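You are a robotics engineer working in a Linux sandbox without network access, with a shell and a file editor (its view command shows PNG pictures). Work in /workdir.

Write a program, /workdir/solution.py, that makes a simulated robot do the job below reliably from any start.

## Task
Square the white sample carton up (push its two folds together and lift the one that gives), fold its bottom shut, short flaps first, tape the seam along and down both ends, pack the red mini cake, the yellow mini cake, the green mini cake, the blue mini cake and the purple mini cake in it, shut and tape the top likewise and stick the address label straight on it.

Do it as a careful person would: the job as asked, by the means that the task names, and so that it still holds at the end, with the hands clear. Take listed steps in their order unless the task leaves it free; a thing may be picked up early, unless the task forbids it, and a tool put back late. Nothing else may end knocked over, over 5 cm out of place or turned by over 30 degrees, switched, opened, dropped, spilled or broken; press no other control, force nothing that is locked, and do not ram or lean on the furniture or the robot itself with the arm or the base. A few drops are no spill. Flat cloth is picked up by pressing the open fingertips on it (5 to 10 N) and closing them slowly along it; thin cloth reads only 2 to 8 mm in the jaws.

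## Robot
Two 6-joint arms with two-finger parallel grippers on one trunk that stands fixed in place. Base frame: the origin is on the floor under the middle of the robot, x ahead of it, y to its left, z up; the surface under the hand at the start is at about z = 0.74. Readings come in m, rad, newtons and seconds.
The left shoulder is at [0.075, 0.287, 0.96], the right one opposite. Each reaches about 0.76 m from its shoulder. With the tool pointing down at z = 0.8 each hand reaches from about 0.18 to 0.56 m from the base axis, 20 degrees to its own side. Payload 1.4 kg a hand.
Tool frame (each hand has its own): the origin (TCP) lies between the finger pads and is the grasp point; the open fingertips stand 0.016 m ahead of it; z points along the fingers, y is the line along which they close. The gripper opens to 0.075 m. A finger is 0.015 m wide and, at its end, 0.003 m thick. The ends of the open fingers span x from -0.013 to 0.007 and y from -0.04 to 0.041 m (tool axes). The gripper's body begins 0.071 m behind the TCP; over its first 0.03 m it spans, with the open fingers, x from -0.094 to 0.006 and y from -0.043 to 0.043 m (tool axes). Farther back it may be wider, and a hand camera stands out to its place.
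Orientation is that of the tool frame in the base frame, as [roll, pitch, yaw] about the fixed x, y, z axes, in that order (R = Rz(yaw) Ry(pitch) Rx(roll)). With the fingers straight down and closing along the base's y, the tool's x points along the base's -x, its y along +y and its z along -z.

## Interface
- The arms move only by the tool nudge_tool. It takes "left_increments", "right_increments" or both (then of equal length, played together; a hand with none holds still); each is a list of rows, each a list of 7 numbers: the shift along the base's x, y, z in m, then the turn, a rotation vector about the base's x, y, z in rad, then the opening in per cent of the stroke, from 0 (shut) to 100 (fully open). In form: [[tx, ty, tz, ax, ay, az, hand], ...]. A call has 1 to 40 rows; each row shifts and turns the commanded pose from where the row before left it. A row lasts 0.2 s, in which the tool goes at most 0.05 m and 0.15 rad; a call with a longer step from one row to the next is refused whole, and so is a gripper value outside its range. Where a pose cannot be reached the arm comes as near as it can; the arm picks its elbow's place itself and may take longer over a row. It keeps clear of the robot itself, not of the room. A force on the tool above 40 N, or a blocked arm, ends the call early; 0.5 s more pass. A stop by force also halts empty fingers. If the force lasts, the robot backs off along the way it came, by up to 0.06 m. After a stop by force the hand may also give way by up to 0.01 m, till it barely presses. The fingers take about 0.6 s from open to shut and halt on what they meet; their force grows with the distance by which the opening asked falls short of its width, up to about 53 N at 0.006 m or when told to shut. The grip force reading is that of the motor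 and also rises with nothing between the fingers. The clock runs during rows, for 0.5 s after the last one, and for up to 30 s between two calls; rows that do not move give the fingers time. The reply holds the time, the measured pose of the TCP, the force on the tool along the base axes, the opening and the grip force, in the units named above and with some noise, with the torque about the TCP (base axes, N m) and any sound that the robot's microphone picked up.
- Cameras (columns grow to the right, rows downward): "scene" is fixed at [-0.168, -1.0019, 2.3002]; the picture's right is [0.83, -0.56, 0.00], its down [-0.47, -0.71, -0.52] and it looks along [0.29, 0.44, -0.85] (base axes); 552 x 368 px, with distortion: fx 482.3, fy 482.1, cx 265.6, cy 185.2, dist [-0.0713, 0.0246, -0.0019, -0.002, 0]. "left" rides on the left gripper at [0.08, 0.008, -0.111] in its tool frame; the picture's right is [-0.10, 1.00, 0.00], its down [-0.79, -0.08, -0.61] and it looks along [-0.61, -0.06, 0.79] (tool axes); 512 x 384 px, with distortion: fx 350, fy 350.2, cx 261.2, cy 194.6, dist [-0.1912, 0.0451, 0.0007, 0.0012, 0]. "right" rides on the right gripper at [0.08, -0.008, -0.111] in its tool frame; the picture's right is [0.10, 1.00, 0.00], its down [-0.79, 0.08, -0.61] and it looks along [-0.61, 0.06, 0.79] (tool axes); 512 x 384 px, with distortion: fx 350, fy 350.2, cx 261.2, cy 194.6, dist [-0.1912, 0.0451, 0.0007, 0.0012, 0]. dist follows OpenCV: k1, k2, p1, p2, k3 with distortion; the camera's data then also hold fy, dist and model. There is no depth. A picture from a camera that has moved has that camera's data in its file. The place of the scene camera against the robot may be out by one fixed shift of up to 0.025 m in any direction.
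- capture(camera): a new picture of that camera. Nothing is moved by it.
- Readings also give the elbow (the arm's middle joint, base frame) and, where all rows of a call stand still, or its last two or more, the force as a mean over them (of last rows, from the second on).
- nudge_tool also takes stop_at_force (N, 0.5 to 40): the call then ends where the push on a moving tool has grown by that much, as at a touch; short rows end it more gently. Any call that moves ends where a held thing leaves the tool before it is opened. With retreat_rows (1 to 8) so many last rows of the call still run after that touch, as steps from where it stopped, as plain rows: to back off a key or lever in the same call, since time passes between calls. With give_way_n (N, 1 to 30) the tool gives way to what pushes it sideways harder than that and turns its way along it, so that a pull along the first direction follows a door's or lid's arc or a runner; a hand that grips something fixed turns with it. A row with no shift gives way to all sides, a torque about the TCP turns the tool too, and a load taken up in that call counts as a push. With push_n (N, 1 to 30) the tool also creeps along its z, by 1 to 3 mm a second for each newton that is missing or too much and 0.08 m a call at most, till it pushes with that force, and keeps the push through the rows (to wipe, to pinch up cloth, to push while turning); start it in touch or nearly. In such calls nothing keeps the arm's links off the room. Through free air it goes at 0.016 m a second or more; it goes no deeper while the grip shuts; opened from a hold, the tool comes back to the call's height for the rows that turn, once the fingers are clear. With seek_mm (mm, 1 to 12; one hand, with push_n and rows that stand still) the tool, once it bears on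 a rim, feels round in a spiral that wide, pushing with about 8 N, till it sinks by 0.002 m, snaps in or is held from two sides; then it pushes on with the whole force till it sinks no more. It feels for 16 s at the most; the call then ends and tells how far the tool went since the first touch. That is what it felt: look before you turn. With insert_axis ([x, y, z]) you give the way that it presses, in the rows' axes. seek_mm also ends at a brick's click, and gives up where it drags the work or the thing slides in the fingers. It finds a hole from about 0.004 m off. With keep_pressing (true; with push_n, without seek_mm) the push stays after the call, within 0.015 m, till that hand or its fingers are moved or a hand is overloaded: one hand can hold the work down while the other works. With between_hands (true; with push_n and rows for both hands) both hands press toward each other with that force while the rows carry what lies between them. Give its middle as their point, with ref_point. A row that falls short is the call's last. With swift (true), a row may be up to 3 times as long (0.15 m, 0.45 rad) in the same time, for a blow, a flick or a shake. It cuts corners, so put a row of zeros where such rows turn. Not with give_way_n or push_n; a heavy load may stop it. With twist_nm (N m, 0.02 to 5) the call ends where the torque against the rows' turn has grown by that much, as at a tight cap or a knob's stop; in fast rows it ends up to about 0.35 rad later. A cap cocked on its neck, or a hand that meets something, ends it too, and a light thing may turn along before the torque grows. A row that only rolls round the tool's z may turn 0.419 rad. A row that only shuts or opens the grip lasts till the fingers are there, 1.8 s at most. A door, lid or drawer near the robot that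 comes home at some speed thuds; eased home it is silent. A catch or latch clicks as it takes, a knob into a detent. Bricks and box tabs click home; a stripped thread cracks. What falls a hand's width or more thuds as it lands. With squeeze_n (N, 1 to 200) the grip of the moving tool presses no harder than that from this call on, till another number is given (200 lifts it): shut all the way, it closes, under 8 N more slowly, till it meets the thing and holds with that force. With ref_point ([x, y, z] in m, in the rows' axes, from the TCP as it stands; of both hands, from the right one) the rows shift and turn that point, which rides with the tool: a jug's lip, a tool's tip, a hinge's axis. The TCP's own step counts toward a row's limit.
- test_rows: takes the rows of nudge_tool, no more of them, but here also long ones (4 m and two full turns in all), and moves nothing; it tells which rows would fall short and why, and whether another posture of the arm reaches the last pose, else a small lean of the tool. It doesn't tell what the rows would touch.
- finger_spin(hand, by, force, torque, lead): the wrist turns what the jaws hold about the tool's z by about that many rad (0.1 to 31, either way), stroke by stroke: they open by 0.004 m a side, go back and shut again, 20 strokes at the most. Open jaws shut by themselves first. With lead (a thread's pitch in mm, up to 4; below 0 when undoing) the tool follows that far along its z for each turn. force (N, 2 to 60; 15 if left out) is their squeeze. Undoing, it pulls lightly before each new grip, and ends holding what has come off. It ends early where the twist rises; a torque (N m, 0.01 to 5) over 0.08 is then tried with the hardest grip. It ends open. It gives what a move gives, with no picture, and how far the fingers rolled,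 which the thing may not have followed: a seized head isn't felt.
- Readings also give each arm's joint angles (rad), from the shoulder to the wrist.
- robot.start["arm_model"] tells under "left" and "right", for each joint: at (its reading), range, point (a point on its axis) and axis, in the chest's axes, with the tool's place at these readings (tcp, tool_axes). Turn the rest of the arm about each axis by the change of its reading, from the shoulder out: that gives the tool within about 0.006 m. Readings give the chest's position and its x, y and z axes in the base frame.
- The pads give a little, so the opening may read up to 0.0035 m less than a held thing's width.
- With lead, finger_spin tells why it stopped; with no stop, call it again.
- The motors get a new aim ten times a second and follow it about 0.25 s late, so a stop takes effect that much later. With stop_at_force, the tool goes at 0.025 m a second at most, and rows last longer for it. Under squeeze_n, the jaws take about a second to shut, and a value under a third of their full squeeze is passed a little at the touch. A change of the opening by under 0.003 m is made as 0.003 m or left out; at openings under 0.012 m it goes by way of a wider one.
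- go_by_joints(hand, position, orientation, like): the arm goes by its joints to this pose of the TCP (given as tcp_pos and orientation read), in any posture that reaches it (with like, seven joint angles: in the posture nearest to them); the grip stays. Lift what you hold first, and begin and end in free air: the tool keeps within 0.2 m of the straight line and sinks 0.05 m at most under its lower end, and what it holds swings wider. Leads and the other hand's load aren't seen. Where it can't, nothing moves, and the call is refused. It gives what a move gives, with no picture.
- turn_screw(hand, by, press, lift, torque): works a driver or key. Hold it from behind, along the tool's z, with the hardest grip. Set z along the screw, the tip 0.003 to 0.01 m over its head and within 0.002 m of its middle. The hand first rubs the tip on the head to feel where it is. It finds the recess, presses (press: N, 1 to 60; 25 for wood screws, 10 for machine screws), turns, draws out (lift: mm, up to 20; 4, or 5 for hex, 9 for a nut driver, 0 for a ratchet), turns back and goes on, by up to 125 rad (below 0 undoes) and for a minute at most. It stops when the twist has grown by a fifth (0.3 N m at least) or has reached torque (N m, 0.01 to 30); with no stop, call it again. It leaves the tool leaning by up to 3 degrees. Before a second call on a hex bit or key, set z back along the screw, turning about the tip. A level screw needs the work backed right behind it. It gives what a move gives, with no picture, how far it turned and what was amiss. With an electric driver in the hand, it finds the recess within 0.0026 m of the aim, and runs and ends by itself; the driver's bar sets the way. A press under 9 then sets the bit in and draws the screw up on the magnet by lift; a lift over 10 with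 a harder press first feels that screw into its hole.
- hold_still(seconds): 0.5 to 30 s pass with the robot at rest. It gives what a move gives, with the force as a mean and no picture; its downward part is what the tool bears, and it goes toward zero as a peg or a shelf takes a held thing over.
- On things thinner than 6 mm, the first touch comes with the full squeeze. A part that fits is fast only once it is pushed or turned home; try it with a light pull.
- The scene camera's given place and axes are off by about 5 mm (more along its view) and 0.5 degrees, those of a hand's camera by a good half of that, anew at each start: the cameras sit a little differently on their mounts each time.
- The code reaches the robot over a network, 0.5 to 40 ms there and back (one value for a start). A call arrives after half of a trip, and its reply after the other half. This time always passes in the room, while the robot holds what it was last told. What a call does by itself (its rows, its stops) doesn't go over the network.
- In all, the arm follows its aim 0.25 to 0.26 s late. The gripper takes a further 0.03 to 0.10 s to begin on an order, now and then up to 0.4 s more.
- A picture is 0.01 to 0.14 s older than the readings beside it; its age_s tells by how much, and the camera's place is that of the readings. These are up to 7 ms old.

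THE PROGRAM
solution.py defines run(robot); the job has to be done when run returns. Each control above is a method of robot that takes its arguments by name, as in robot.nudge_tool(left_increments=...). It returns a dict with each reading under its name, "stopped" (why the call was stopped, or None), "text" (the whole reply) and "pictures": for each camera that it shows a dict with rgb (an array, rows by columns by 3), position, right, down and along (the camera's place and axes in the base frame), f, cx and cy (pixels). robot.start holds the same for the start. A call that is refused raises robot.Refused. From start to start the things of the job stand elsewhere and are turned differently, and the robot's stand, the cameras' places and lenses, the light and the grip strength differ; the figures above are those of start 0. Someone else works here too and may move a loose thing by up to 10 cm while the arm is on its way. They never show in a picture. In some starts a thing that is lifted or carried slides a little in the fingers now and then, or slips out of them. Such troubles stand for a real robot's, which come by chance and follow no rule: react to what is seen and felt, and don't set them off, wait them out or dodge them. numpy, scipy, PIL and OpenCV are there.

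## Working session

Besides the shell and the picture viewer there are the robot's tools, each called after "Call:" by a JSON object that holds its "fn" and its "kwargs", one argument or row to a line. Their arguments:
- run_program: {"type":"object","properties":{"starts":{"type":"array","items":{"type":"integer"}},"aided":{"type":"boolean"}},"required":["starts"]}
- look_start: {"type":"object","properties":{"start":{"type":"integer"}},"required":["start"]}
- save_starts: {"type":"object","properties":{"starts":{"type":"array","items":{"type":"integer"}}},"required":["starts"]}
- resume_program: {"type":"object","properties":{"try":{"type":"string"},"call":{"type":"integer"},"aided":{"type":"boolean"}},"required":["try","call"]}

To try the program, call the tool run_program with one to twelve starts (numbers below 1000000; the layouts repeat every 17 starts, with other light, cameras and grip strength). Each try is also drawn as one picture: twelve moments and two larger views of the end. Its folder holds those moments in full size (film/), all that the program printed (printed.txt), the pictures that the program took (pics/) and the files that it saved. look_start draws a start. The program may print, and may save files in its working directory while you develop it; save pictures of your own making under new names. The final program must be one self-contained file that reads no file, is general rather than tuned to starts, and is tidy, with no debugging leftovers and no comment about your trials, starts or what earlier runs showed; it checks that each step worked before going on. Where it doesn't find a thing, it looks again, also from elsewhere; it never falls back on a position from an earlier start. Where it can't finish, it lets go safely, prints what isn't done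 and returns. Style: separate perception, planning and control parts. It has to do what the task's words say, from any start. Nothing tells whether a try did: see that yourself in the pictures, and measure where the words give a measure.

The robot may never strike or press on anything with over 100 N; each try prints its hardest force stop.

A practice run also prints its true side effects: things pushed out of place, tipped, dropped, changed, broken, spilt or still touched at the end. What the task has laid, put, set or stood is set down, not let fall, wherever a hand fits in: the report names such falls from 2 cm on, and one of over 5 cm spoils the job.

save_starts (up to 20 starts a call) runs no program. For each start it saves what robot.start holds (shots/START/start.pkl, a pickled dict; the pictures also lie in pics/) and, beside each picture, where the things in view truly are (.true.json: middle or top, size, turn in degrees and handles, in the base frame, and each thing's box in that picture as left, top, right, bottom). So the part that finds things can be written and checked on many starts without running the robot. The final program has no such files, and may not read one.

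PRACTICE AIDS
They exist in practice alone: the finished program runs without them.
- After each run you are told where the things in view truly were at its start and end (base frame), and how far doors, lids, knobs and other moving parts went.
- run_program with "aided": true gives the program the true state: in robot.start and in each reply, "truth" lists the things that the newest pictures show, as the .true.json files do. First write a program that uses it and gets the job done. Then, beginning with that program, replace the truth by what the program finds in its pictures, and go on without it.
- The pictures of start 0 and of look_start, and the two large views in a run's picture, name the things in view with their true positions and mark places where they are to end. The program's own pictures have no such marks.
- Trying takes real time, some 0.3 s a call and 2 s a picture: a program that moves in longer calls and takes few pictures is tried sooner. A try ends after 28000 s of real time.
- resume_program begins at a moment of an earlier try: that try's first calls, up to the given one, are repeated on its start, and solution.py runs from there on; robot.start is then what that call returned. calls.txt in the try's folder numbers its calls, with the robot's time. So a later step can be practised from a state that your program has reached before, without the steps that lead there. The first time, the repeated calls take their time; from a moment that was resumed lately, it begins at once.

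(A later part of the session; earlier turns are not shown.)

```bash
cd /workdir/dev; cat job.py
```

```text
from worker import *


# =====================================================================================
# Control: the steps of the job
# =====================================================================================
TOP_SPOTS = {"left": (-0.092, 0, TOP + 0.002), "right": (0.092, 0, TOP + 0.002)}
SIDE_SPOTS = {"left": (-0.1, WIDTH / 2 + CARD, 0), "right": (0.1, WIDTH / 2 + CARD, 0)}
STOP_FORCE, TAPED_DEPTH = 6, 0.028


class Job(Worker):
    """Each step begins from the state that was last seen, so that it can be taken up again after a trouble."""

    def __init__(self, robot):
        super().__init__(robot)
        self.retry = 0

    # ---- the carton's place and shape ----------------------------------------------
    def still_in_place(self, evidences):
        """A quick check by a view that shows only a part of the carton."""
        confirm(edge_fit(self.carton, evidences) > 0.11 - 0.03 * self.retry, "the carton has been moved")

    def drag(self, goal, spots, force=4):
        """Slide the carton to a pose with fingertips that press on it. They slip a little, so they go a little beyond."""
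        arms, carton = self.arms, self.carton
        for span in (1, 0.7):
            paths, merit = plan_drag(arms, carton, goal, {hand: vec(span, 1, 1) * spot for hand, spot in spots.items()})
            if merit > 0.03:
                break
        if merit < 0:
            goal = between(carton.T, goal, 0.6)
            paths, merit = plan_drag(arms, carton, goal, {"right": np.mean(list(spots.values()), 0)})
        require(merit, "drag the carton")
        arms.travel({**PARK, **{hand: raised(path[0], 0.04) for hand, path in paths.items()}}, 0)
        self.move({hand: [raised(path[0], 0.004), Step(path[0], -force * EZ)] for hand, path in paths.items()}, speed=0.06)
        ways = {hand: unit(tf(path[-1], TIP) - tf(path[0], TIP) + 1e-9) for hand, path in paths.items()}
        self.move({hand: [Step(shifted(T, 0.009 * ways[hand]), force * (0.33 * ways[hand] - EZ)) for T in path[1:]]
                   for hand, path in paths.items()}, speed=0.08)
        self.move({hand: [arms.where(hand), raised(arms.where(hand), 0.04)] for hand in paths}, speed=0.1)
        self.see_carton(carton.moved_to(goal))

    def drag_to_site(self, plan, spots, force=4):
        """Drag the carton till the plan for its site leaves it where it is."""
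        for _ in range(3):
            there = plan(self.arms, self.carton)
            if there is self.carton:
                break
            self.drag(there.T, spots, force)

    def make_room(self):
        """Bring the flat carton to where it can be squared, and the loose things out of its way."""
        for enough in (0.06, 0.04, 0.02, 0, -0.02, -0.03):
            flat = self.carton
            there = plan_squaring_site(self.arms, flat, enough)
            self.clear(squaring_zone(self.arms, flat, there))
            if there is not flat:
                self.drag(there.T, {"left": (-0.15, 0.004, 0), "right": (0.11, 0.004, 0)}, 7)
            elif separation(self.see_carton(), flat) < 0.02:
                return
        raise Failure("the flat carton does not come to its place")

    def on_fold(self, flat):
        radius = norm(tf(self.arms.where("right"), TIP) - tf(on_table(*footing(flat)), (LENGTH / 2, 0, 0)))
        confirm(radius > 0.145, "the fingertip has slipped off the fold")

    def lead_fold(self, flat, *stages):
        """Lead the right fold along its arc through stages (angle, force), against the left fingertip on the other fold."""
        left, steps = fold_stop(flat), []
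        for angle, force in stages:
            T = on_arc(flat, angle)
            push = force * unit(tf(left, TIP) - tf(T, TIP))
            steps.append((Step(left, -push * vec(1, 1, 0) - min(STOP_FORCE, force / 2) * EZ), Step(T, push)))
        self.move(dict(zip(SIDE, zip(*steps))), speed=0.05)
        self.on_fold(flat)

    def meet_groove(self, flat, height):
        """Set the left fingertip on the table as a stop for one fold of the flat carton, and push the right one between the walls' ends
        at the other, at a height over the table as it feels it. The right hand repeats its approach till the joints' friction is made up for."""
        arms, u = self.arms, heading(footing(flat)[1])
        above = {"left": raised(fold_stop(flat), 0.01), "right": fold_tool("right", flat, 0.312, 0.008)}
        arms.travel({hand: raised(T, 0.04) for hand, T in above.items()}, 0)
        self.move({hand: [T] for hand, T in above.items()}, speed=0.08)
        arms.settle(above, 0.002, 2)
        self.move({"left": [raised(arms.aimed("left"), -0.02)], "right": [Step(raised(arms.aimed("right"), -0.008), -4 * EZ)]}, speed=0.04, rest=1)
        goal = fold_tool("right", flat, 0.287, height + tf(arms.where("right"), TIP)[2] - TABLE_Z)
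        T = goal
        for _ in range(7):
            self.move({"left": [Step(fold_stop(flat), -STOP_FORCE * EZ)], "right": [shifted(T, 0.035 * u), T, Step(T, -3 * u)]}, speed=0.04)
            error = tf(goal, TIP) - tf(arms.where("right"), TIP)
            if abs(error[2]) < 0.0009:
                break
            T = shifted(T, np.clip(0.7 * (error - (error @ u) * u), -0.004, 0.004))

    def buckle(self, flat):
        """Push the flat carton's folds together and lift the right one."""
        arms, u = self.arms, heading(footing(flat)[1])
        self.meet_groove(flat, (0.0087, 0.0078, 0.0096)[self.retry % 3])
        right = arms.aimed("right")
        for force, lift in ((12, 0), (25, 0), (25, 0.007), (25, 0.02)):
            self.move({"left": [Step(fold_stop(flat), force * u - STOP_FORCE * EZ)], "right": [Step(raised(right, lift), -force * u)]}, speed=0.03)
            self.on_fold(flat)
        self.lead_fold(flat, (15, 25), (25, 22), (35, 17))
        opened = norm(tf(arms.where("right"), TIP) - tf(arms.where("left"), TIP)) < 0.389
        if not opened:
            self.lead_fold(flat, (15, 17), (2, 12))
        confirm(opened, "the carton has not opened")

    def meet_fold(self, flat, angle):
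        """Set the fingertips on both folds of a carton that stands partly open."""
        arms, u = self.arms, heading(footing(flat)[1])
        left, right = fold_tool("left", flat, -0.137, 0), on_arc(flat, angle)
        outward = unit(heading(footing(flat)[1]) * np.cos(angle * DEG / 2) + EZ * np.sin(angle * DEG / 2))
        arms.travel({"left": raised(shifted(left, -0.01 * u), 0.04), "right": shifted(right, 0.04 * outward)}, 0)
        self.move({"left": [raised(left, 0.006), Step(left, -2 * EZ)], "right": [shifted(right, 0.016 * outward)]}, speed=0.06)
        arms.settle({"right": shifted(right, 0.016 * outward)}, 0.001)
        self.lead_fold(flat, (angle, 3), (angle, np.interp(angle, (20, 60, 90), (20, 9, 6))))

    def lean_over(self, flat, angle, seconds):
        """Lead the walls from their angle over to the other side and keep them there, so that they spring back square."""
        press = unit(-EZ - 0.22 * heading(footing(flat)[1]))
        self.lead_fold(flat, *[stage for stage in ((45, 13), (55, 10), (65, 8), (78, 6)) if stage[0] > angle], (max(angle, 90), 6))
        self.move({"left": [fold_tool("left", flat, -0.16, 0.04), fold_tool("left", flat, -0.24, 0.12)],
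                   "right": [Step(on_arc(flat, 94), 8 * press), Step(on_arc(flat, 98), 11 * press)]})
        self.go("right", *[Step(on_arc(flat, angle), 10 * press) for angle in (108, 116, 124, 132, 137)], speed=0.05)
        self.arms.rest(seconds)
        self.go("right", *[Step(on_arc(flat, angle), 2 * press) for angle in (125, 112, 100)], raised(on_arc(flat, 94), 0.008),
                raised(on_arc(flat, 94), 0.05), speed=0.06)
        self.see_carton(flat.sheared(0))

    def square(self, tolerance=4 * DEG):
        for seconds in (6, 10, 20):
            if self.carton.shear < tolerance:
                break
            angle = 90 - self.carton.shear / DEG
            if angle < 12:
                self.make_room()
            self.guesses = [self.carton.sheared(shear * DEG) for shear in (0, 45)]
            if angle < 12:
                self.buckle(self.carton)
            else:
                self.meet_fold(self.carton, angle)
            self.lean_over(self.carton, angle, seconds)
        confirm(abs(self.carton.shear) < 12 * DEG, "the carton is not square")

    def stand_up(self, foot):
        self.drag_to_site(functools.partial(plan_rising_site, foot=foot), SIDE_SPOTS)
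        arms, carton = self.arms, self.carton
        meet, path, merit, standing = plan_stand_up(arms, carton, standing_site(arms, STANDING_YAW), foot)
        require(merit, "stand the carton up")
        arms.travel({"left": PARK["left"], "right": drawn_back(meet, FLAP_ENTRY)}, 0.05)
        self.arrive("right", meet, speed=0.06)
        self.go("right", Step(between(meet, path[0], 0.5), opening=0.02), Step(path[0], opening=0), rest=3, speed=0.05)
        confirm(0.0012 < arms.width("right") < 0.009, "the right hand has missed the flap")
        self.guesses = [standing.folded({FAR_FLAP: -10 * DEG}), carton]
        self.go("right", *[raised(T, -0.004 * (k >= 4)) for k, T in enumerate(path)][1:], speed=0.06, rest=1)
        arms.grip("right", 0.05)
        self.go("right", drawn_back(path[-1], 0.045), speed=0.08)
        confirm(not self.see_carton().lies, "the carton has fallen back")

    def lay_down(self):
        arms = self.arms
        self.drag_to_site(plan_turning_site, TOP_SPOTS)
        path, merit, lying_down = plan_lay_down(arms, self.carton)
        require(merit, "lay the carton down")
        arms.travel({"left": PARK["left"], "right": raised(path[0], 0.04)}, 0)
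        self.arrive("right", raised(path[0], 0.008), speed=0.06)
        arms.bias["right"] = (arms.aimed("right") - raised(path[0], 0.008))[:3, 3]
        self.guesses = [lying_down.moved_to(shifted(lying_down.T, 0.05 * lying_down.T[:3, 2])), self.carton]
        arms.track([{"right": [Step(T, -force * EZ)]} for T, force in zip(path, (4, 4, 3, 2, 1.5))], np.eye(3)[:2], speed=0.04)
        self.go("right", *[shifted(T, arms.bias["right"]) for T in path[5:]], speed=0.03)
        confirm(self.see_carton().lies, "the carton has not tipped over")

    def upend(self):
        """Stand the squared carton on its top flaps."""
        if self.carton.lies:
            self.square()
            self.drag_to_site(functools.partial(plan_rising_site, foot=HEIGHT / 2 + FLAP), SIDE_SPOTS)
            self.square(8 * DEG)
            self.stand_up(HEIGHT / 2 + FLAP)

    def turn_over(self):
        if self.carton.shut:
            self.lay_down()
        if self.carton.lies:
            self.stand_up(TOP)
        self.spread()

    # ---- flaps ---------------------------------------------------------------------
    def spread(self):
        """Slide the open carton to its site and bend its long flaps outward, clear of the short ones."""
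        arms, site = self.arms, standing_site(self.arms, FOLDING_YAW)
        if self.carton.gapes and stands_at(self.carton, site, 0.025, 5 * DEG):
            return
        paths, merit, spread = plan_spread(arms, self.carton, site, -46 * DEG)
        if merit < 0:
            self.slide_to(site)
            paths, merit, spread = plan_spread(arms, self.carton, site, -46 * DEG)
        require(merit, "spread the long flaps")
        self.pinch(paths)
        self.move({hand: [Step(T, -EZ) for T in path[2:5]] for hand, path in paths.items()}, speed=0.06)
        arms.rest(4)
        self.move({hand: [path[3], Step(path[3], opening=PINCH_OPENING)] for hand, path in paths.items()}, speed=0.08)
        self.move({hand: [path[5]] for hand, path in paths.items()})
        flaps = self.see_carton(spread).flaps
        confirm(max(flaps[key] for key in LONG_FLAPS) < -4 * DEG, "the long flaps do not stay spread")

    def fold(self, hand, pinch, roll, press, holding=None):
        """Bend a flap and keep the fingertip on it. The other hand, if it is holding a flap down, leaves when this one takes over."""
        arms = self.arms
        self.pinch({hand: pinch})
        self.go(hand, *roll[:3], speed=0.07)
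        if holding:
            self.leave_flap(OTHER[hand], holding)
            self.park(OTHER[hand])
        for steps, speed in ((roll[3:], 0.07), (press[:2], 0.018), (press[2:] + press[-1:], 0.07)):
            arms.track([{hand: [step]} for step in steps], EZ[None], speed=speed)

    def leave_flap(self, hand, steps):
        self.go(hand, steps[-2].T, raised(steps[2].T, 0.01), raised(steps[2].T, 0.06), speed=0.08)

    def fold_alone(self, hand, key, last, seconds):
        arms, carton = self.arms, self.carton
        plan = plan_fold(arms, hand, carton, key, last)
        self.park(OTHER[hand])
        self.fold(hand, *plan)
        arms.rest(seconds)
        self.leave_flap(hand, plan[2])
        self.see_carton(carton.folded({key: 0.64 * (last - 12) * DEG}))

    def crease(self, hand, key, last):
        """Bend a flap far beyond level, so that it springs back to level."""
        arms, carton = self.arms, self.carton
        steps = plan_crease(arms, hand, carton, key, last)
        arms.travel({OTHER[hand]: PARK[OTHER[hand]], hand: raised(steps[0].T, 0.03)}, steps[0].opening)
        arms.track([{hand: [step]} for step in steps[:1] * 2 + steps + steps[-1:]], sliding=True, speed=0.05)
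        arms.rest(2)
        self.go(hand, *[Step(step.T, opening=step.opening) for step in steps[-2::-1]], raised(steps[0].T, 0.03), speed=0.06)
        self.see_carton(carton.folded({key: PI / 2}))

    def fold_right_flap(self):
        if self.carton.flaps[RIGHT_FLAP] < 42 * DEG:
            self.fold_alone("right", RIGHT_FLAP, 100, 3 + 4 * self.retry)
            confirm(self.carton.flaps[RIGHT_FLAP] > 42 * DEG, "the right flap has sprung back")
        for last, enough in ((152, 82), (158, 80), (162, 75)):
            if self.carton.flaps[RIGHT_FLAP] < enough * DEG:
                self.crease("right", RIGHT_FLAP, last)
        confirm(self.carton.flaps[RIGHT_FLAP] > 71 * DEG, "the right flap does not stay down")

    def fold_far_flap(self):
        """The right hand folds the left short flap and holds it down till the far flap lies over it."""
        arms, carton = self.arms, self.carton
        short, far = plan_trapping(arms, carton)
        self.park("left")
        self.guesses = [carton.folded({LEFT_FLAP: 87 * DEG, FAR_FLAP: 50 * DEG})]
        self.fold("right", *short)
        self.fold("left", *far, holding=short[2])
        arms.rest(6)
        self.leave_flap("left", far[2])
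        confirm(self.see_carton().traps_short_flaps, "the far flap does not lie over the short ones")

    def slide_to(self, site):
        slack = 0.75 ** self.retry
        for _ in range(2):
            if stands_at(self.carton, site, 0.016 * slack, 4 * DEG * slack):
                break
            if self.carton.shut:
                self.drag(raised(site, self.carton.T[2, 3] - TABLE_Z), TOP_SPOTS)
                continue
            hand, path, there = plan_slide(self.arms, self.carton, site)
            self.park(OTHER[hand])
            self.pinch({hand: path})
            self.go(hand, Step(path[2], -0.5 * EZ), speed=0.04, turn=0.15)
            self.arms.settle({hand: path[2]}, 0.003, 2)
            self.go(hand, Step(path[2], opening=PINCH_OPENING), path[3], speed=0.08)
            self.see_carton(there)

    def close(self):
        """Fold the upper flaps shut, short ones first, and tape them."""
        if self.is_taped():
            return
        self.stage_gun()
        if not self.carton.traps_short_flaps:
            self.spread()
            self.fold_right_flap()
            self.fold_far_flap()
        for seconds in (6, 8, 12):
            if np.ptp(self.carton.gap) > 0.061:
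                self.fold_alone("left", min(LONG_FLAPS, key=self.carton.flaps.get), 90, seconds)
        confirm(np.ptp(self.carton.gap) < 0.069, "the long flaps have sprung back")
        self.slide_to(standing_site(self.arms, TAPING_YAW))
        self.take_gun(TAPING_GRIP)
        self.tape(self.sight_gun())
        confirm(self.is_taped(), "the tape does not run along the seam and down both ends")

    # ---- tape ----------------------------------------------------------------------
    def sight_gun(self):
        """Show the gun to the left camera, in line with the seam. Returns the tool's pose in the frame of the gun as it is seen."""
        arms, carton = self.arms, self.carton
        arms.travel({"right": gun_upright(carton, WALL_RUN + 0.04, TOP + 0.08, 110) @ TAPING_GRIP}, speed=0.15, turn=0.5)
        self.view_from(["left"], carton.at(END + 0.04, 0, TOP + 0.09), 0.42, carton.T[:3, :3] @ vec(1, 0, -0.6))
        self.still_in_place(self.look(["left"]))
        nose = find_nose(GunNose(arms.where("right") @ inv(TAPING_GRIP)), TAPING_GRIP, self.seen)
        confirm(nose, "the tape gun does not show in the hand")
        return inv(shifted(nose.T, -seam_offset(carton, self.seen))) @ arms.where("right")

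    def hold_long_flaps(self):
        """Leaves the open left hand astride the seam, holding both flaps down."""
        arms, carton = self.arms, self.carton
        hold = plan_press(arms, "left", carton, -0.075, STROKE, alone=False)
        astride = shifted(hold, np.mean(carton.gap) * carton.T[:3, 1])
        arms.travel({"left": raised(astride, 0.085)}, STROKE)
        self.arrive("left", raised(astride, 0.07), speed=0.06)
        self.go("left", raised(arms.aimed("left"), -0.025), Step(raised(hold, 0.025), -3 * EZ), Step(hold, -10 * EZ), Step(hold, -16 * EZ), speed=0.04)
        self.things["carton"], self.guesses = carton.closed(), [carton.closed(), carton.closed(52 * DEG)]
        confirm(abs(arms.where("left")[2, 3] - hold[2, 3]) < 0.016, "the long flaps are not down")

    def tape(self, grip):
        """Roll the gun up the right wall, along the seam and down the left wall, and cut the tape. The left hand holds the carton:
        first astride the seam, then beside it."""
        arms, carton = self.arms, self.carton.closed()
        R = carton.T[:3, :3]

        def step(x, z, raise_by, fx=0.0, fz=0.0):
            T = shifted(gun_upright(carton, x, z, raise_by), -ROLLER_DRIFT * (fz < -2 and x < 0.05) * R[:, 1])
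            return Step(T @ grip, R @ vec(fx, 0, fz), inv(grip)[:3, 3])

        def roll(steps, lower=0.0, may_snap=False):
            """Returns how far the roller has gone beyond its last aim."""
            for s in [s.shifted(-lower * EZ) for s in steps]:
                pressing = R.T @ s.wrench[:3]
                brace = Step(arms.aimed("left"), -HOLDING_FORCE * EZ - 0.6 * pressing[0] * R[:, 0])
                arms.track([{"right": [s]}], R.T[np.abs(pressing) < 1.2], meanwhile={"left": [brace]}, speed=0.05)
                beyond = (tf(arms.where("right"), s.at) - tf(s.T, s.at)) @ unit(s.wrench[:3] + 1e-9)
                confirm(norm(pressing) < 3 or beyond < 0.022, "the tape gun has lost touch with the carton")
                confirm(may_snap or not arms.heard("snap"), "the tape has torn")
            return beyond

        steps = [step(x, z, raise_by, fx, fz) for (x, z, _, _, fx, fz), raise_by in zip(TAPE_PATH, plan_taping(arms, carton, grip))]
        cuts = [step(-WALL_RUN, TAPE_PATH[-1][1], raise_by, 4, 0) for raise_by in (42, 50, 56, 62)]
        off = step(-WALL_RUN - 0.025, TAPE_PATH[-1][1], 42)
        self.hold_long_flaps()
        hold = plan_hold(arms, carton, steps[HAND_OVER:] + cuts + [off])
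        arms.travel({"right": steps[0].T}, speed=0.15, turn=0.5)
        roll(steps[:UNDER_WAY], may_snap=True)
        lower = np.clip(roll(steps[UNDER_WAY:HAND_OVER + 1]) - GRIP_GIVE, 0, 0.012)
        self.go("left", arms.aimed("left"), raised(arms.aimed("left"), 0.035))
        arms.travel({"left": raised(hold, 0.03)}, 0)
        self.go("left", hold, Step(hold, -16 * EZ), speed=0.06)
        roll(steps[HAND_OVER + 1:-1], lower)
        for cut in steps[-1:] + cuts:
            roll([cut], lower, may_snap=True)
            if arms.heard("snap"):
                break
        self.move({"right": [off], "left": [Step(hold, -12 * EZ)]}, speed=0.05)
        self.go("left", hold, raised(hold, 0.03))
        self.park("left")
        self.put_down("right")
        self.see_carton()

    def is_taped(self):
        """Judge the tape by the last look at the carton."""
        return self.carton.shut and taped_share(self.carton, self.seen, -0.115, 0.115) > 0.85 and all(map(self.end_is_taped, SIDE))

    def end_is_taped(self, hand):
        """Whether the tape runs down the end wall on this hand's side. The hand takes a closer look if the last one does not show that."""
        carton, side = self.carton, -SIDE[hand]
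        for sight in ((-side, 0.2, -0.2), (-side, 0.3, -0.6)):
            with contextlib.suppress(Failure):
                if taped_depth(carton, self.seen, side) < TAPED_DEPTH:
                    self.view_from([hand], carton.at(side * END, 0, 0.02), 0.33, carton.T[:3, :3] @ sight)
                    self.look([hand])
        return taped_depth(carton, self.seen, side) >= TAPED_DEPTH

    # ---- cakes and label -----------------------------------------------------------
    def look_inside(self):
        self.arms.travel({"right": plan_view(self.arms, "right", self.carton.at(0, 0.05, 0), -EZ)}, speed=0.16, turn=0.55)
        return self.look(["right"])

    def is_packed(self, name):
        return holds(self.carton, name, self.seen) or holds(self.carton, name, self.look_inside())

    def pack(self, name):
        arms = self.arms
        if name not in self.things and self.is_packed(name):
            return
        self.spread()
        paths, setting = plan_packing(arms, self.carton, COLOURS.index(name))

        def merits():
            return np.minimum(setting, cake_merits(arms, "right", name, self.known(name).T).max(1) + 0.04)

        enough = min(0.09, setting.max() - 0.02)
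        if merits().max() < enough:
            self.move_cake(name, self.carton.points(), setting > enough)
        self.park("left")
        tilt = best(range(len(paths)), merits(), "pack the %s cake" % name, 0.2, -0.0002 * np.abs(CAKE_TILTS))
        entry, above, low, there, clear = paths[tilt]
        self.pick_cake("right", name, tilt)
        self.still_in_place(self.look_inside())
        arms.travel({"right": entry}, speed=0.16, turn=0.55)
        self.arrive("right", above, speed=0.1)
        arms.bias["right"] = (arms.aimed("right") - above)[:3, 3]
        arms.track([{"right": [Step(T)]} for T in (low, there, raised(there, -0.004))], speed=0.06)
        del self.loads["right"]
        arms.let_go("right", 0.066)
        self.go("right", clear, entry, speed=0.1)
        arms.grip("right", STROKE, 1, squeeze_n=200)
        self.see_carton()
        confirm(self.is_packed(name), "the %s cake does not show in the carton" % name)

    def take_label(self):
        """Peel the label off its feeder by its free end, which the slanting fingers bend upward. Returns the tool's pose in the label's frame."""
        arms = self.arms
        self.drag_to_site(plan_labelling_site, TOP_SPOTS, 6)
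        self.park("right")
        label = self.see("feeder", "left", 0.33).T
        confirm(share("white", self.seen, label, (-0.02, 0.05), (-0.03, 0.03)) > 0.4, "there is no label on the feeder")
        grip = best(LABEL_GRIPS, label_merits(arms, self.carton), "take the label", 0.15, -0.001 * np.arange(len(LABEL_GRIPS)))
        arms.travel({"left": shifted(label @ grip, -0.04 * label[:3, 0])}, 0.035)
        self.go("left", label @ grip, speed=0.04)
        self.arrive("left", raised(label @ grip, Feeder.OVERHANG * abs(grip[0, 1])), speed=0.04)
        arms.grip("left", 0, 5)
        self.go("left", *[shifted(label @ grip, rise * EZ - back * label[:3, 0]) for rise, back in ((0.018, 0.005), (0.05, 0.03))], speed=0.025)
        self.go("left", shifted(label @ grip, 0.14 * EZ - 0.06 * label[:3, 0]), speed=0.06)
        arms.take("left", carried(inv(grip), balls((-0.03, 0, -0.015), (0.03, 0, -0.055), 0.04, 2)))
        return grip

    def lay_label(self, grip):
        """Lower the label onto the carton, free end first; the right hand holds that end while the left lets go."""
        arms = self.arms
        for _ in range(3):
            carton = self.carton
            arms.travel({"left": label_on(carton, 0, 0.1) @ grip}, speed=0.12, turn=0.4)
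            if separation(self.see_carton(hands=["right"]), carton) < 0.02:
                break
        self.arrive("left", label_on(carton, 0, 0.075, 5) @ grip, speed=0.05)
        offset = (arms.aimed("left") - label_on(carton, 0, 0.075, 5) @ grip)[:3, 3]
        self.go("left", *[shifted(label_on(carton, 0, height, pitch) @ grip, offset) for height, pitch in ((0.04, 15), (0.012, 12))], speed=0.03)
        arms.take("left", NOTHING)
        dab = plan_press(arms, "right", carton, 0.015, alone=False)
        arms.travel({"right": raised(dab, 0.05)}, 0)
        self.go("right", dab, Step(dab, -8 * EZ), speed=0.05)
        arms.grip("left", 0.014)
        self.go("left", label_on(carton, 0.05, 0.012, 12) @ grip, speed=0.02)
        self.go("left", label_on(carton, 0.07, 0.07, 20) @ grip)
        self.go("right", dab, raised(dab, 0.05))

    def is_labelled(self):
        """Whether, in the last look at the carton, something hides the middle of its tape."""
        return taped_share(self.carton, self.seen, -0.055, 0.025) < 0.25

    def stick_label(self):
        self.see_carton()
        if not self.is_labelled():
            self.lay_label(self.take_label())
        self.park("left")
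        for x in (0.028, -0.015, -0.055):
            dab = plan_press(self.arms, "right", self.carton, x, 0.04)
            self.arms.travel({"right": raised(dab, 0.04)}, 0.04)
            self.go("right", dab, Step(dab, -7 * EZ), dab, raised(dab, 0.04), speed=0.06)
        self.see_carton()
        confirm(self.is_labelled(), "the label does not show on the carton")

    # ---- the whole job -------------------------------------------------------------
    def steps(self):
        return [("find the things", self.survey), ("square the carton up", self.upend), ("fold and tape its bottom", self.close),
                ("turn it over", self.turn_over), *[("pack the %s cake" % name, functools.partial(self.pack, name)) for name in COLOURS],
                ("shut and tape the top", self.close), ("stick the label on", self.stick_label)]

    def attempt(self, step, tries=6):
        """Take a step, again after each trouble, and with smaller margins where there is no room. Returns whether it worked."""
        troubles, self.arms.leeway = (Failure, self.arms.robot.Refused), 0.0
        for self.retry in range(tries):
            try:
                step()
                return True
            except troubles as trouble:
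                print("Trouble: %s." % trouble)
                self.arms.leeway += 0.03 * isinstance(trouble, Cramped)
            with contextlib.suppress(*troubles):
                self.recover()
        return False


def run(robot):
    job = Job(robot)
    left_to_do = [what for what, _ in itertools.dropwhile(lambda step: job.attempt(step[1]), job.steps())]
    for what, step in (("put the tape gun back", job.return_gun), ("draw the hands back", functools.partial(job.park, *SIDE))):
        if not job.attempt(step, 3):
            left_to_do.append(what)
    print("Not done: %s." % "; ".join(left_to_do) if left_to_do else "The carton is packed, taped and labelled.")
```

```bash
cd /workdir/dev; cat worker.py
```

```text
from plans import *


# =====================================================================================
# Control: looking at the things and handling the loose ones
# =====================================================================================
SURVEY = {
    "left": [(-0.4, -0.4, 2.1, 1.3, 1.3, -1.6), (0.8, 0.1, 2.1, 1.1, 2.4, -1.0), (0.6, 0.3, 1.4, 1.2, 1.8, -0.8),
             (0.6, 0.1, 1.6, 1.0, 1.6, 0.4), (0.4, -0.4, 2.3, 0.4, 1.2, 1.7), (0.2, 0.0, 2.2, 0.3, 0.8, 1.4),
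             (0.2, 0.4, 1.7, 1.3, 0.8, 1.6), (0.0, 0.0, 1.5, 1.4, 1.57, 0.0)],
    "right": [(0.7, -0.1, 2.2, 0.5, 2.4, -0.9), (0.0, -0.2, 2.2, 0.7, 2.3, -1.8), (-0.8, 0.4, 1.4, 1.3, 1.6, -1.1),
              (-0.8, 0.0, 2.1, 0.9, 0.9, 1.4), (-0.3, 0.0, 1.7, 1.3, 1.8, 1.6), (0.4, 0.2, 1.3, 1.4, 1.5, 1.5),
              (0.2, 0.3, 1.9, 0.8, 0.8, 1.8), (0.0, -0.1, 1.5, 1.3, 1.57, 0.0)]}
SIGHT = {"left": unit(vec(0.25, -0.6, -0.75)), "right": unit(vec(0.4, 0.3, -0.85))}
LOOKOUTS = (("left", 0.4, 0.05), ("right", 0.42, -0.55), ("left", 0.6, 0.2), ("right", 0.3, -0.25), ("left", 0.62, -0.1),
            ("right", 0.65, -0.4), ("left", 0.3, 0.3), ("right", 0.45, -0.1))


def confirm(condition, otherwise):
    if not condition:
        raise Failure(otherwise)


class Worker:
    """Keeps track of where the things are, and takes and puts the loose ones."""

    def __init__(self, robot):
        self.arms = Mover(robot)
        self.things = self.arms.things
        self.palettes = {}
        self.seen = []      # the evidence of the last look
        self.guesses = []   # states in which the present motion may leave the carton
        self.loads = {}     # for a hand that holds something: its name, the thing where it lay, and the tool's pose in its frame
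        self.gun_home = None

    @property
    def carton(self):
        return self.things["carton"]

    # ---- looking -------------------------------------------------------------------
    def survey(self):
        """Look over the whole table, calibrate the arms on it and find the things."""
        arms, views = self.arms, []
        arms.swing({hand: [PARK[hand]] for hand in SIDE})
        for hand in SIDE:
            for posture in SURVEY[hand]:
                arms.jump(hand, vec(*posture))
                arms.rest()
                views.append(arms.look(hand))
            arms.jump(hand, PARK[hand])
        models, misfit = calibrate(views)
        confirm(misfit < 1.5, "the views of the table do not fit together")
        arms.adopt(models)
        self.palettes = {hand: Palette([view for view in views if view.hand == hand]) for hand in SIDE}
        self.things.update(find_things([Evidence(view, self.palettes[view.hand]) for view in views]))
        for name in SOUGHT:
            self.known(name)

    def look(self, hands, on_wood=None):
        self.arms.rest()
        self.seen = [Evidence(self.arms.look(hand), self.palettes[hand], self.arms.body(OTHER[hand]), on_wood) for hand in hands]
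        return self.seen

    def view_from(self, hands, target, distance=0.42, sight=None):
        def viewpoints(hands):
            poses = {}
            for hand in hands:
                poses[hand] = plan_view(self.arms, hand, target, SIGHT[hand] if sight is None else sight, distance, poses.get(OTHER[hand]))
            return poses

        try:
            self.arms.travel(viewpoints(hands), STROKE)
        except Failure:
            for hand in hands:
                self.arms.travel(viewpoints([hand]), STROKE)

    def look_for(self, name, thing):
        """Search the whole table for a thing, from more and more places."""
        evidences, others = [], [other for key, other in self.things.items() if key not in (name, "table")]
        for hand, x, y in LOOKOUTS:
            with contextlib.suppress(Failure):
                self.park(OTHER[hand])
                self.view_from([hand], vec(x, y, TABLE_Z), 0.5, vec(x - 0.2, 0, -0.7))
                evidences += self.look([hand])
                found = find_anywhere(thing, evidences, self.things["bench"], others)
                if found:
                    self.things[name] = found
                    return found
        raise Failure("the %s is not to be found" % (name + " cake" * (name in COLOURS)))

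    def known(self, name):
        return self.things.get(name) or self.look_for(name, SOUGHT[name])

    def still_there(self, name, hand, tolerance, **options):
        """Measure a thing anew from where the hand is. One that does not show is no longer known."""
        expected = self.things.pop(name)
        found = find(expected, self.look([hand]), **options)
        confirm(found, "the %s is gone from its place" % (name + " cake" * (name in COLOURS)))
        self.things[name] = found
        return separation(found, expected) < tolerance

    def see(self, name, hand, distance):
        for _ in range(3):
            self.view_from([hand], self.known(name).middle, distance)
            if self.still_there(name, hand, 0.04):
                break
        return self.things[name]

    def see_carton(self, *guesses, hands=tuple(SIDE)):
        """Measure the carton anew, and note loose things that have moved. The given hands are free to move for a good view."""
        guesses, self.guesses = guesses or self.guesses or [self.carton], []
        for _ in range(3):
            self.things["carton"] = guesses[0]
            with contextlib.suppress(Cramped):
                self.view_from(hands, guesses[0].middle)
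            self.look(SIDE, lambda points: np.abs(self.things["bench"].inside(points) - 0.25) < 0.25)
            self.things["carton"] = find_carton(guesses, self.seen)
            if likeness(self.carton, self.seen) < 0.6:
                self.look_for("carton", guesses[0])
            elif norm(self.carton.middle - guesses[0].middle) < 0.05:
                break
            guesses = [self.carton]
        self.things.update(find_moved({name: self.things[name] for name in ("gun", *COLOURS) if name in self.things}, self.seen))
        return self.carton

    # ---- small motions -------------------------------------------------------------
    def park(self, *hands):
        away = [hand for hand in hands if np.abs(self.arms.posture(hand) - PARK[hand]).max() > 0.02]
        self.arms.travel({hand: PARK[hand] for hand in away})

    def move(self, paths, **options):
        stop = self.arms.follow(paths, **options)
        confirm(not stop, "an arm was stopped: %s" % stop)

    def go(self, hand, *path, **options):
        self.move({hand: path}, **options)

    def arrive(self, hand, T, **options):
        self.go(hand, T, **options)
        self.arms.settle({hand: T})

    def pinch(self, paths):
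        """Hands come by the first pose of their paths to the second, and take a flap there."""
        arms, poses = self.arms, {hand: path[1] for hand, path in paths.items()}
        arms.travel({hand: path[0] for hand, path in paths.items()}, PINCH_OPENING)
        self.move({hand: [T] for hand, T in poses.items()}, speed=0.08)
        arms.settle(poses, 0.003, 2)
        self.move({hand: [Step(arms.aimed(hand), opening=0)] for hand in poses}, rest=3)
        for hand in poses:
            confirm(0.0012 < arms.width(hand) < 0.009, "the %s hand has missed the flap" % hand)

    def withdraw(self, hand):
        """Open a hand and draw it back from whatever it touches."""
        arms, here = self.arms, self.arms.where(hand)
        arms.go(hand, here)
        arms.let_go(hand, min(STROKE, max(PINCH_OPENING, arms.width(hand) + 0.01)))
        for T in (raised(drawn_back(here, 0.04), 0.015), raised(drawn_back(here, 0.05), 0.08)):
            if arms.merits(hand, T, without=("carton",), alone=False) > 0:
                arms.go(hand, T)

    def recover(self):
        """After a trouble: stop pressing, put back what the hands still hold, draw them away and look at the carton."""
        arms = self.arms
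        arms.follow({hand: [arms.where(hand)] for hand in self.loads or SIDE})
        for hand in list(self.loads):
            if arms.width(hand) < self.loads[hand][1].THICKNESS:
                del self.loads[hand]
            elif self.loads[hand][0] in COLOURS:
                arms.go(hand, raised(arms.where(hand), max(0, TABLE_Z + 0.24 - arms.where(hand)[2, 3])))
        for hand in sorted(SIDE, key=lambda hand: hand not in self.loads):
            with contextlib.suppress(Failure):
                self.put_down(hand) if hand in self.loads else self.withdraw(hand)
        self.park(*(set(SIDE) - set(self.loads)))
        for hand in list(self.loads):
            self.put_down(hand)
        for hand in SIDE:
            arms.grip(hand, STROKE, 1, squeeze_n=200)
        if "carton" in self.things:
            self.see_carton(self.carton, *self.guesses)

    # ---- loose things --------------------------------------------------------------
    def lift(self, hand, name, grip, height, speed):
        thing = self.things.pop(name)
        self.loads[hand] = name, thing, grip
        self.arms.take(hand, carried(inv(grip), thing.BALLS), thing.MASS, tf(inv(grip), thing.CENTRE))
        self.go(hand, raised(thing.T @ grip, height), speed=speed)

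    def put_down(self, hand, T=None):
        """Set what the hand holds on the table, with the tool at T or else where it was taken."""
        arms, (name, thing, grip) = self.arms, self.loads[hand]
        T = thing.T @ grip if T is None else T
        arms.travel({hand: raised(T, 0.05)}, speed=0.14, turn=0.5)
        self.go(hand, raised(T, 0.015), speed=0.08)
        arms.settle({hand: raised(T, 0.015)}, 0.004, 1)
        self.go(hand, Step(raised(arms.aimed(hand), -0.016), -5 * thing.MASS * EZ, tf(inv(grip), thing.CENTRE)), speed=0.04)
        del self.loads[hand]
        self.things[name] = thing.moved_to(T @ inv(grip))
        arms.let_go(hand, min(STROKE, arms.width(hand) + 0.028))
        self.go(hand, raised(T, 0.06))
        arms.grip(hand, STROKE, 1, squeeze_n=200)

    def pick_cake(self, hand, name, tilt):
        """Take a cake with the given tilt of the tool."""
        arms, grips = self.arms, cake_grips([CAKE_TILTS[tilt]], CAKE_YAWS)
        for _ in range(3):
            cake = self.things[name]
            swing = np.abs(arms.model[hand].rough_joints(cake.T @ grips) - arms.posture(hand)).max(1)
            grip = best(grips, cake_merits(arms, hand, name, cake.T)[tilt], "take the %s cake" % name, 0.15, -0.005 * swing)
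            arms.travel({hand: raised(cake.T @ grip, 0.06)}, CAKE_OPENING)
            if self.still_there(name, hand, 0.015):
                break
        T = self.things[name].T @ grip
        self.go(hand, raised(T, 0.04), raised(T, 0.002), speed=0.08)
        arms.settle({hand: T})
        arms.grip(hand, 0, 8, squeeze_n=3)
        confirm(0.044 < arms.width(hand) < 0.06, "the %s cake is not in the hand" % name)
        self.lift(hand, name, grip, 0.07, 0.1)

    def move_cake(self, name, zone, tilts=None):
        hand, tilt, there = plan_cake_move(self.arms, name, zone, tilts)
        self.park(OTHER[hand])
        self.pick_cake(hand, name, tilt)
        self.put_down(hand, there)

    def take_gun(self, grip):
        arms = self.arms
        for _ in range(3):
            gun = self.see("gun", "right", 0.36)
            require(gun_merits(arms, gun, grip[None])[0], "take the tape gun")
            arms.travel({"right": raised(gun.T @ grip, 0.07)}, STROKE)
            if stays(gun, self.look(["right"])):
                break
        self.go("right", Step(raised(gun.T @ grip, 0.05), opening=0.05), gun.T @ grip, speed=0.08)
        arms.settle({"right": gun.T @ grip})
        arms.grip("right", 0, 5)
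        confirm(0.017 < arms.width("right") < 0.031, "the tape gun is not in the hand")
        self.gun_home = self.gun_home or gun
        self.lift("right", "gun", grip, 0.05, 0.05)

    def move_gun(self, places, liking, taping=False):
        grip, place = plan_gun_move(self.arms, self.things["gun"], places, liking, taping)
        self.take_gun(grip)
        self.put_down("right", place.T @ grip)

    def stage_gun(self):
        """Lay the gun so that the hand can take it for taping."""
        gun = self.known("gun")
        if gun_merits(self.arms, gun, TAPING_GRIP[None])[0] < 0.03:
            places = gun_places((22, 28, 34, 40))
            self.move_gun(places, [-separation(place, self.gun_home or gun) for place in places], True)

    def return_gun(self):
        home = self.gun_home
        if home and separation(self.known("gun"), home) > 0.02:
            nearer = unit((arm_base("right") - home.middle) * vec(1, 1, 0))
            self.move_gun([home.moved_to(shifted(home.T, shift * nearer)) for shift in (0, 0.012, 0.024)], (0, -1, -2))
            confirm(separation(self.see("gun", "right", 0.36), home) < 0.05, "the tape gun is not back in its place")

    def clear(self, zone):
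        """Move the cakes and the gun away from the zone's points, and fetch cakes that the carton would hem in."""
        arms = self.arms
        for name in COLOURS:
            if self.known(name) and (clearance(arms, zone, [name]) < 0.012 or hemmed_in(arms, name)):
                self.move_cake(name, zone)
        gun = self.known("gun")
        if clearance(arms, zone, ["gun"]) < 0.012:
            places = [place for place in gun_places((0, 12, 24, 30, 36)) if min(block.distance(zone).min() for block in place.blocks()) > 0.02]
            self.move_gun(places, [0.2 * (gun_merits(arms, place, TAPING_GRIP[None])[0] > 0.06) - separation(place, gun) for place in places])
```

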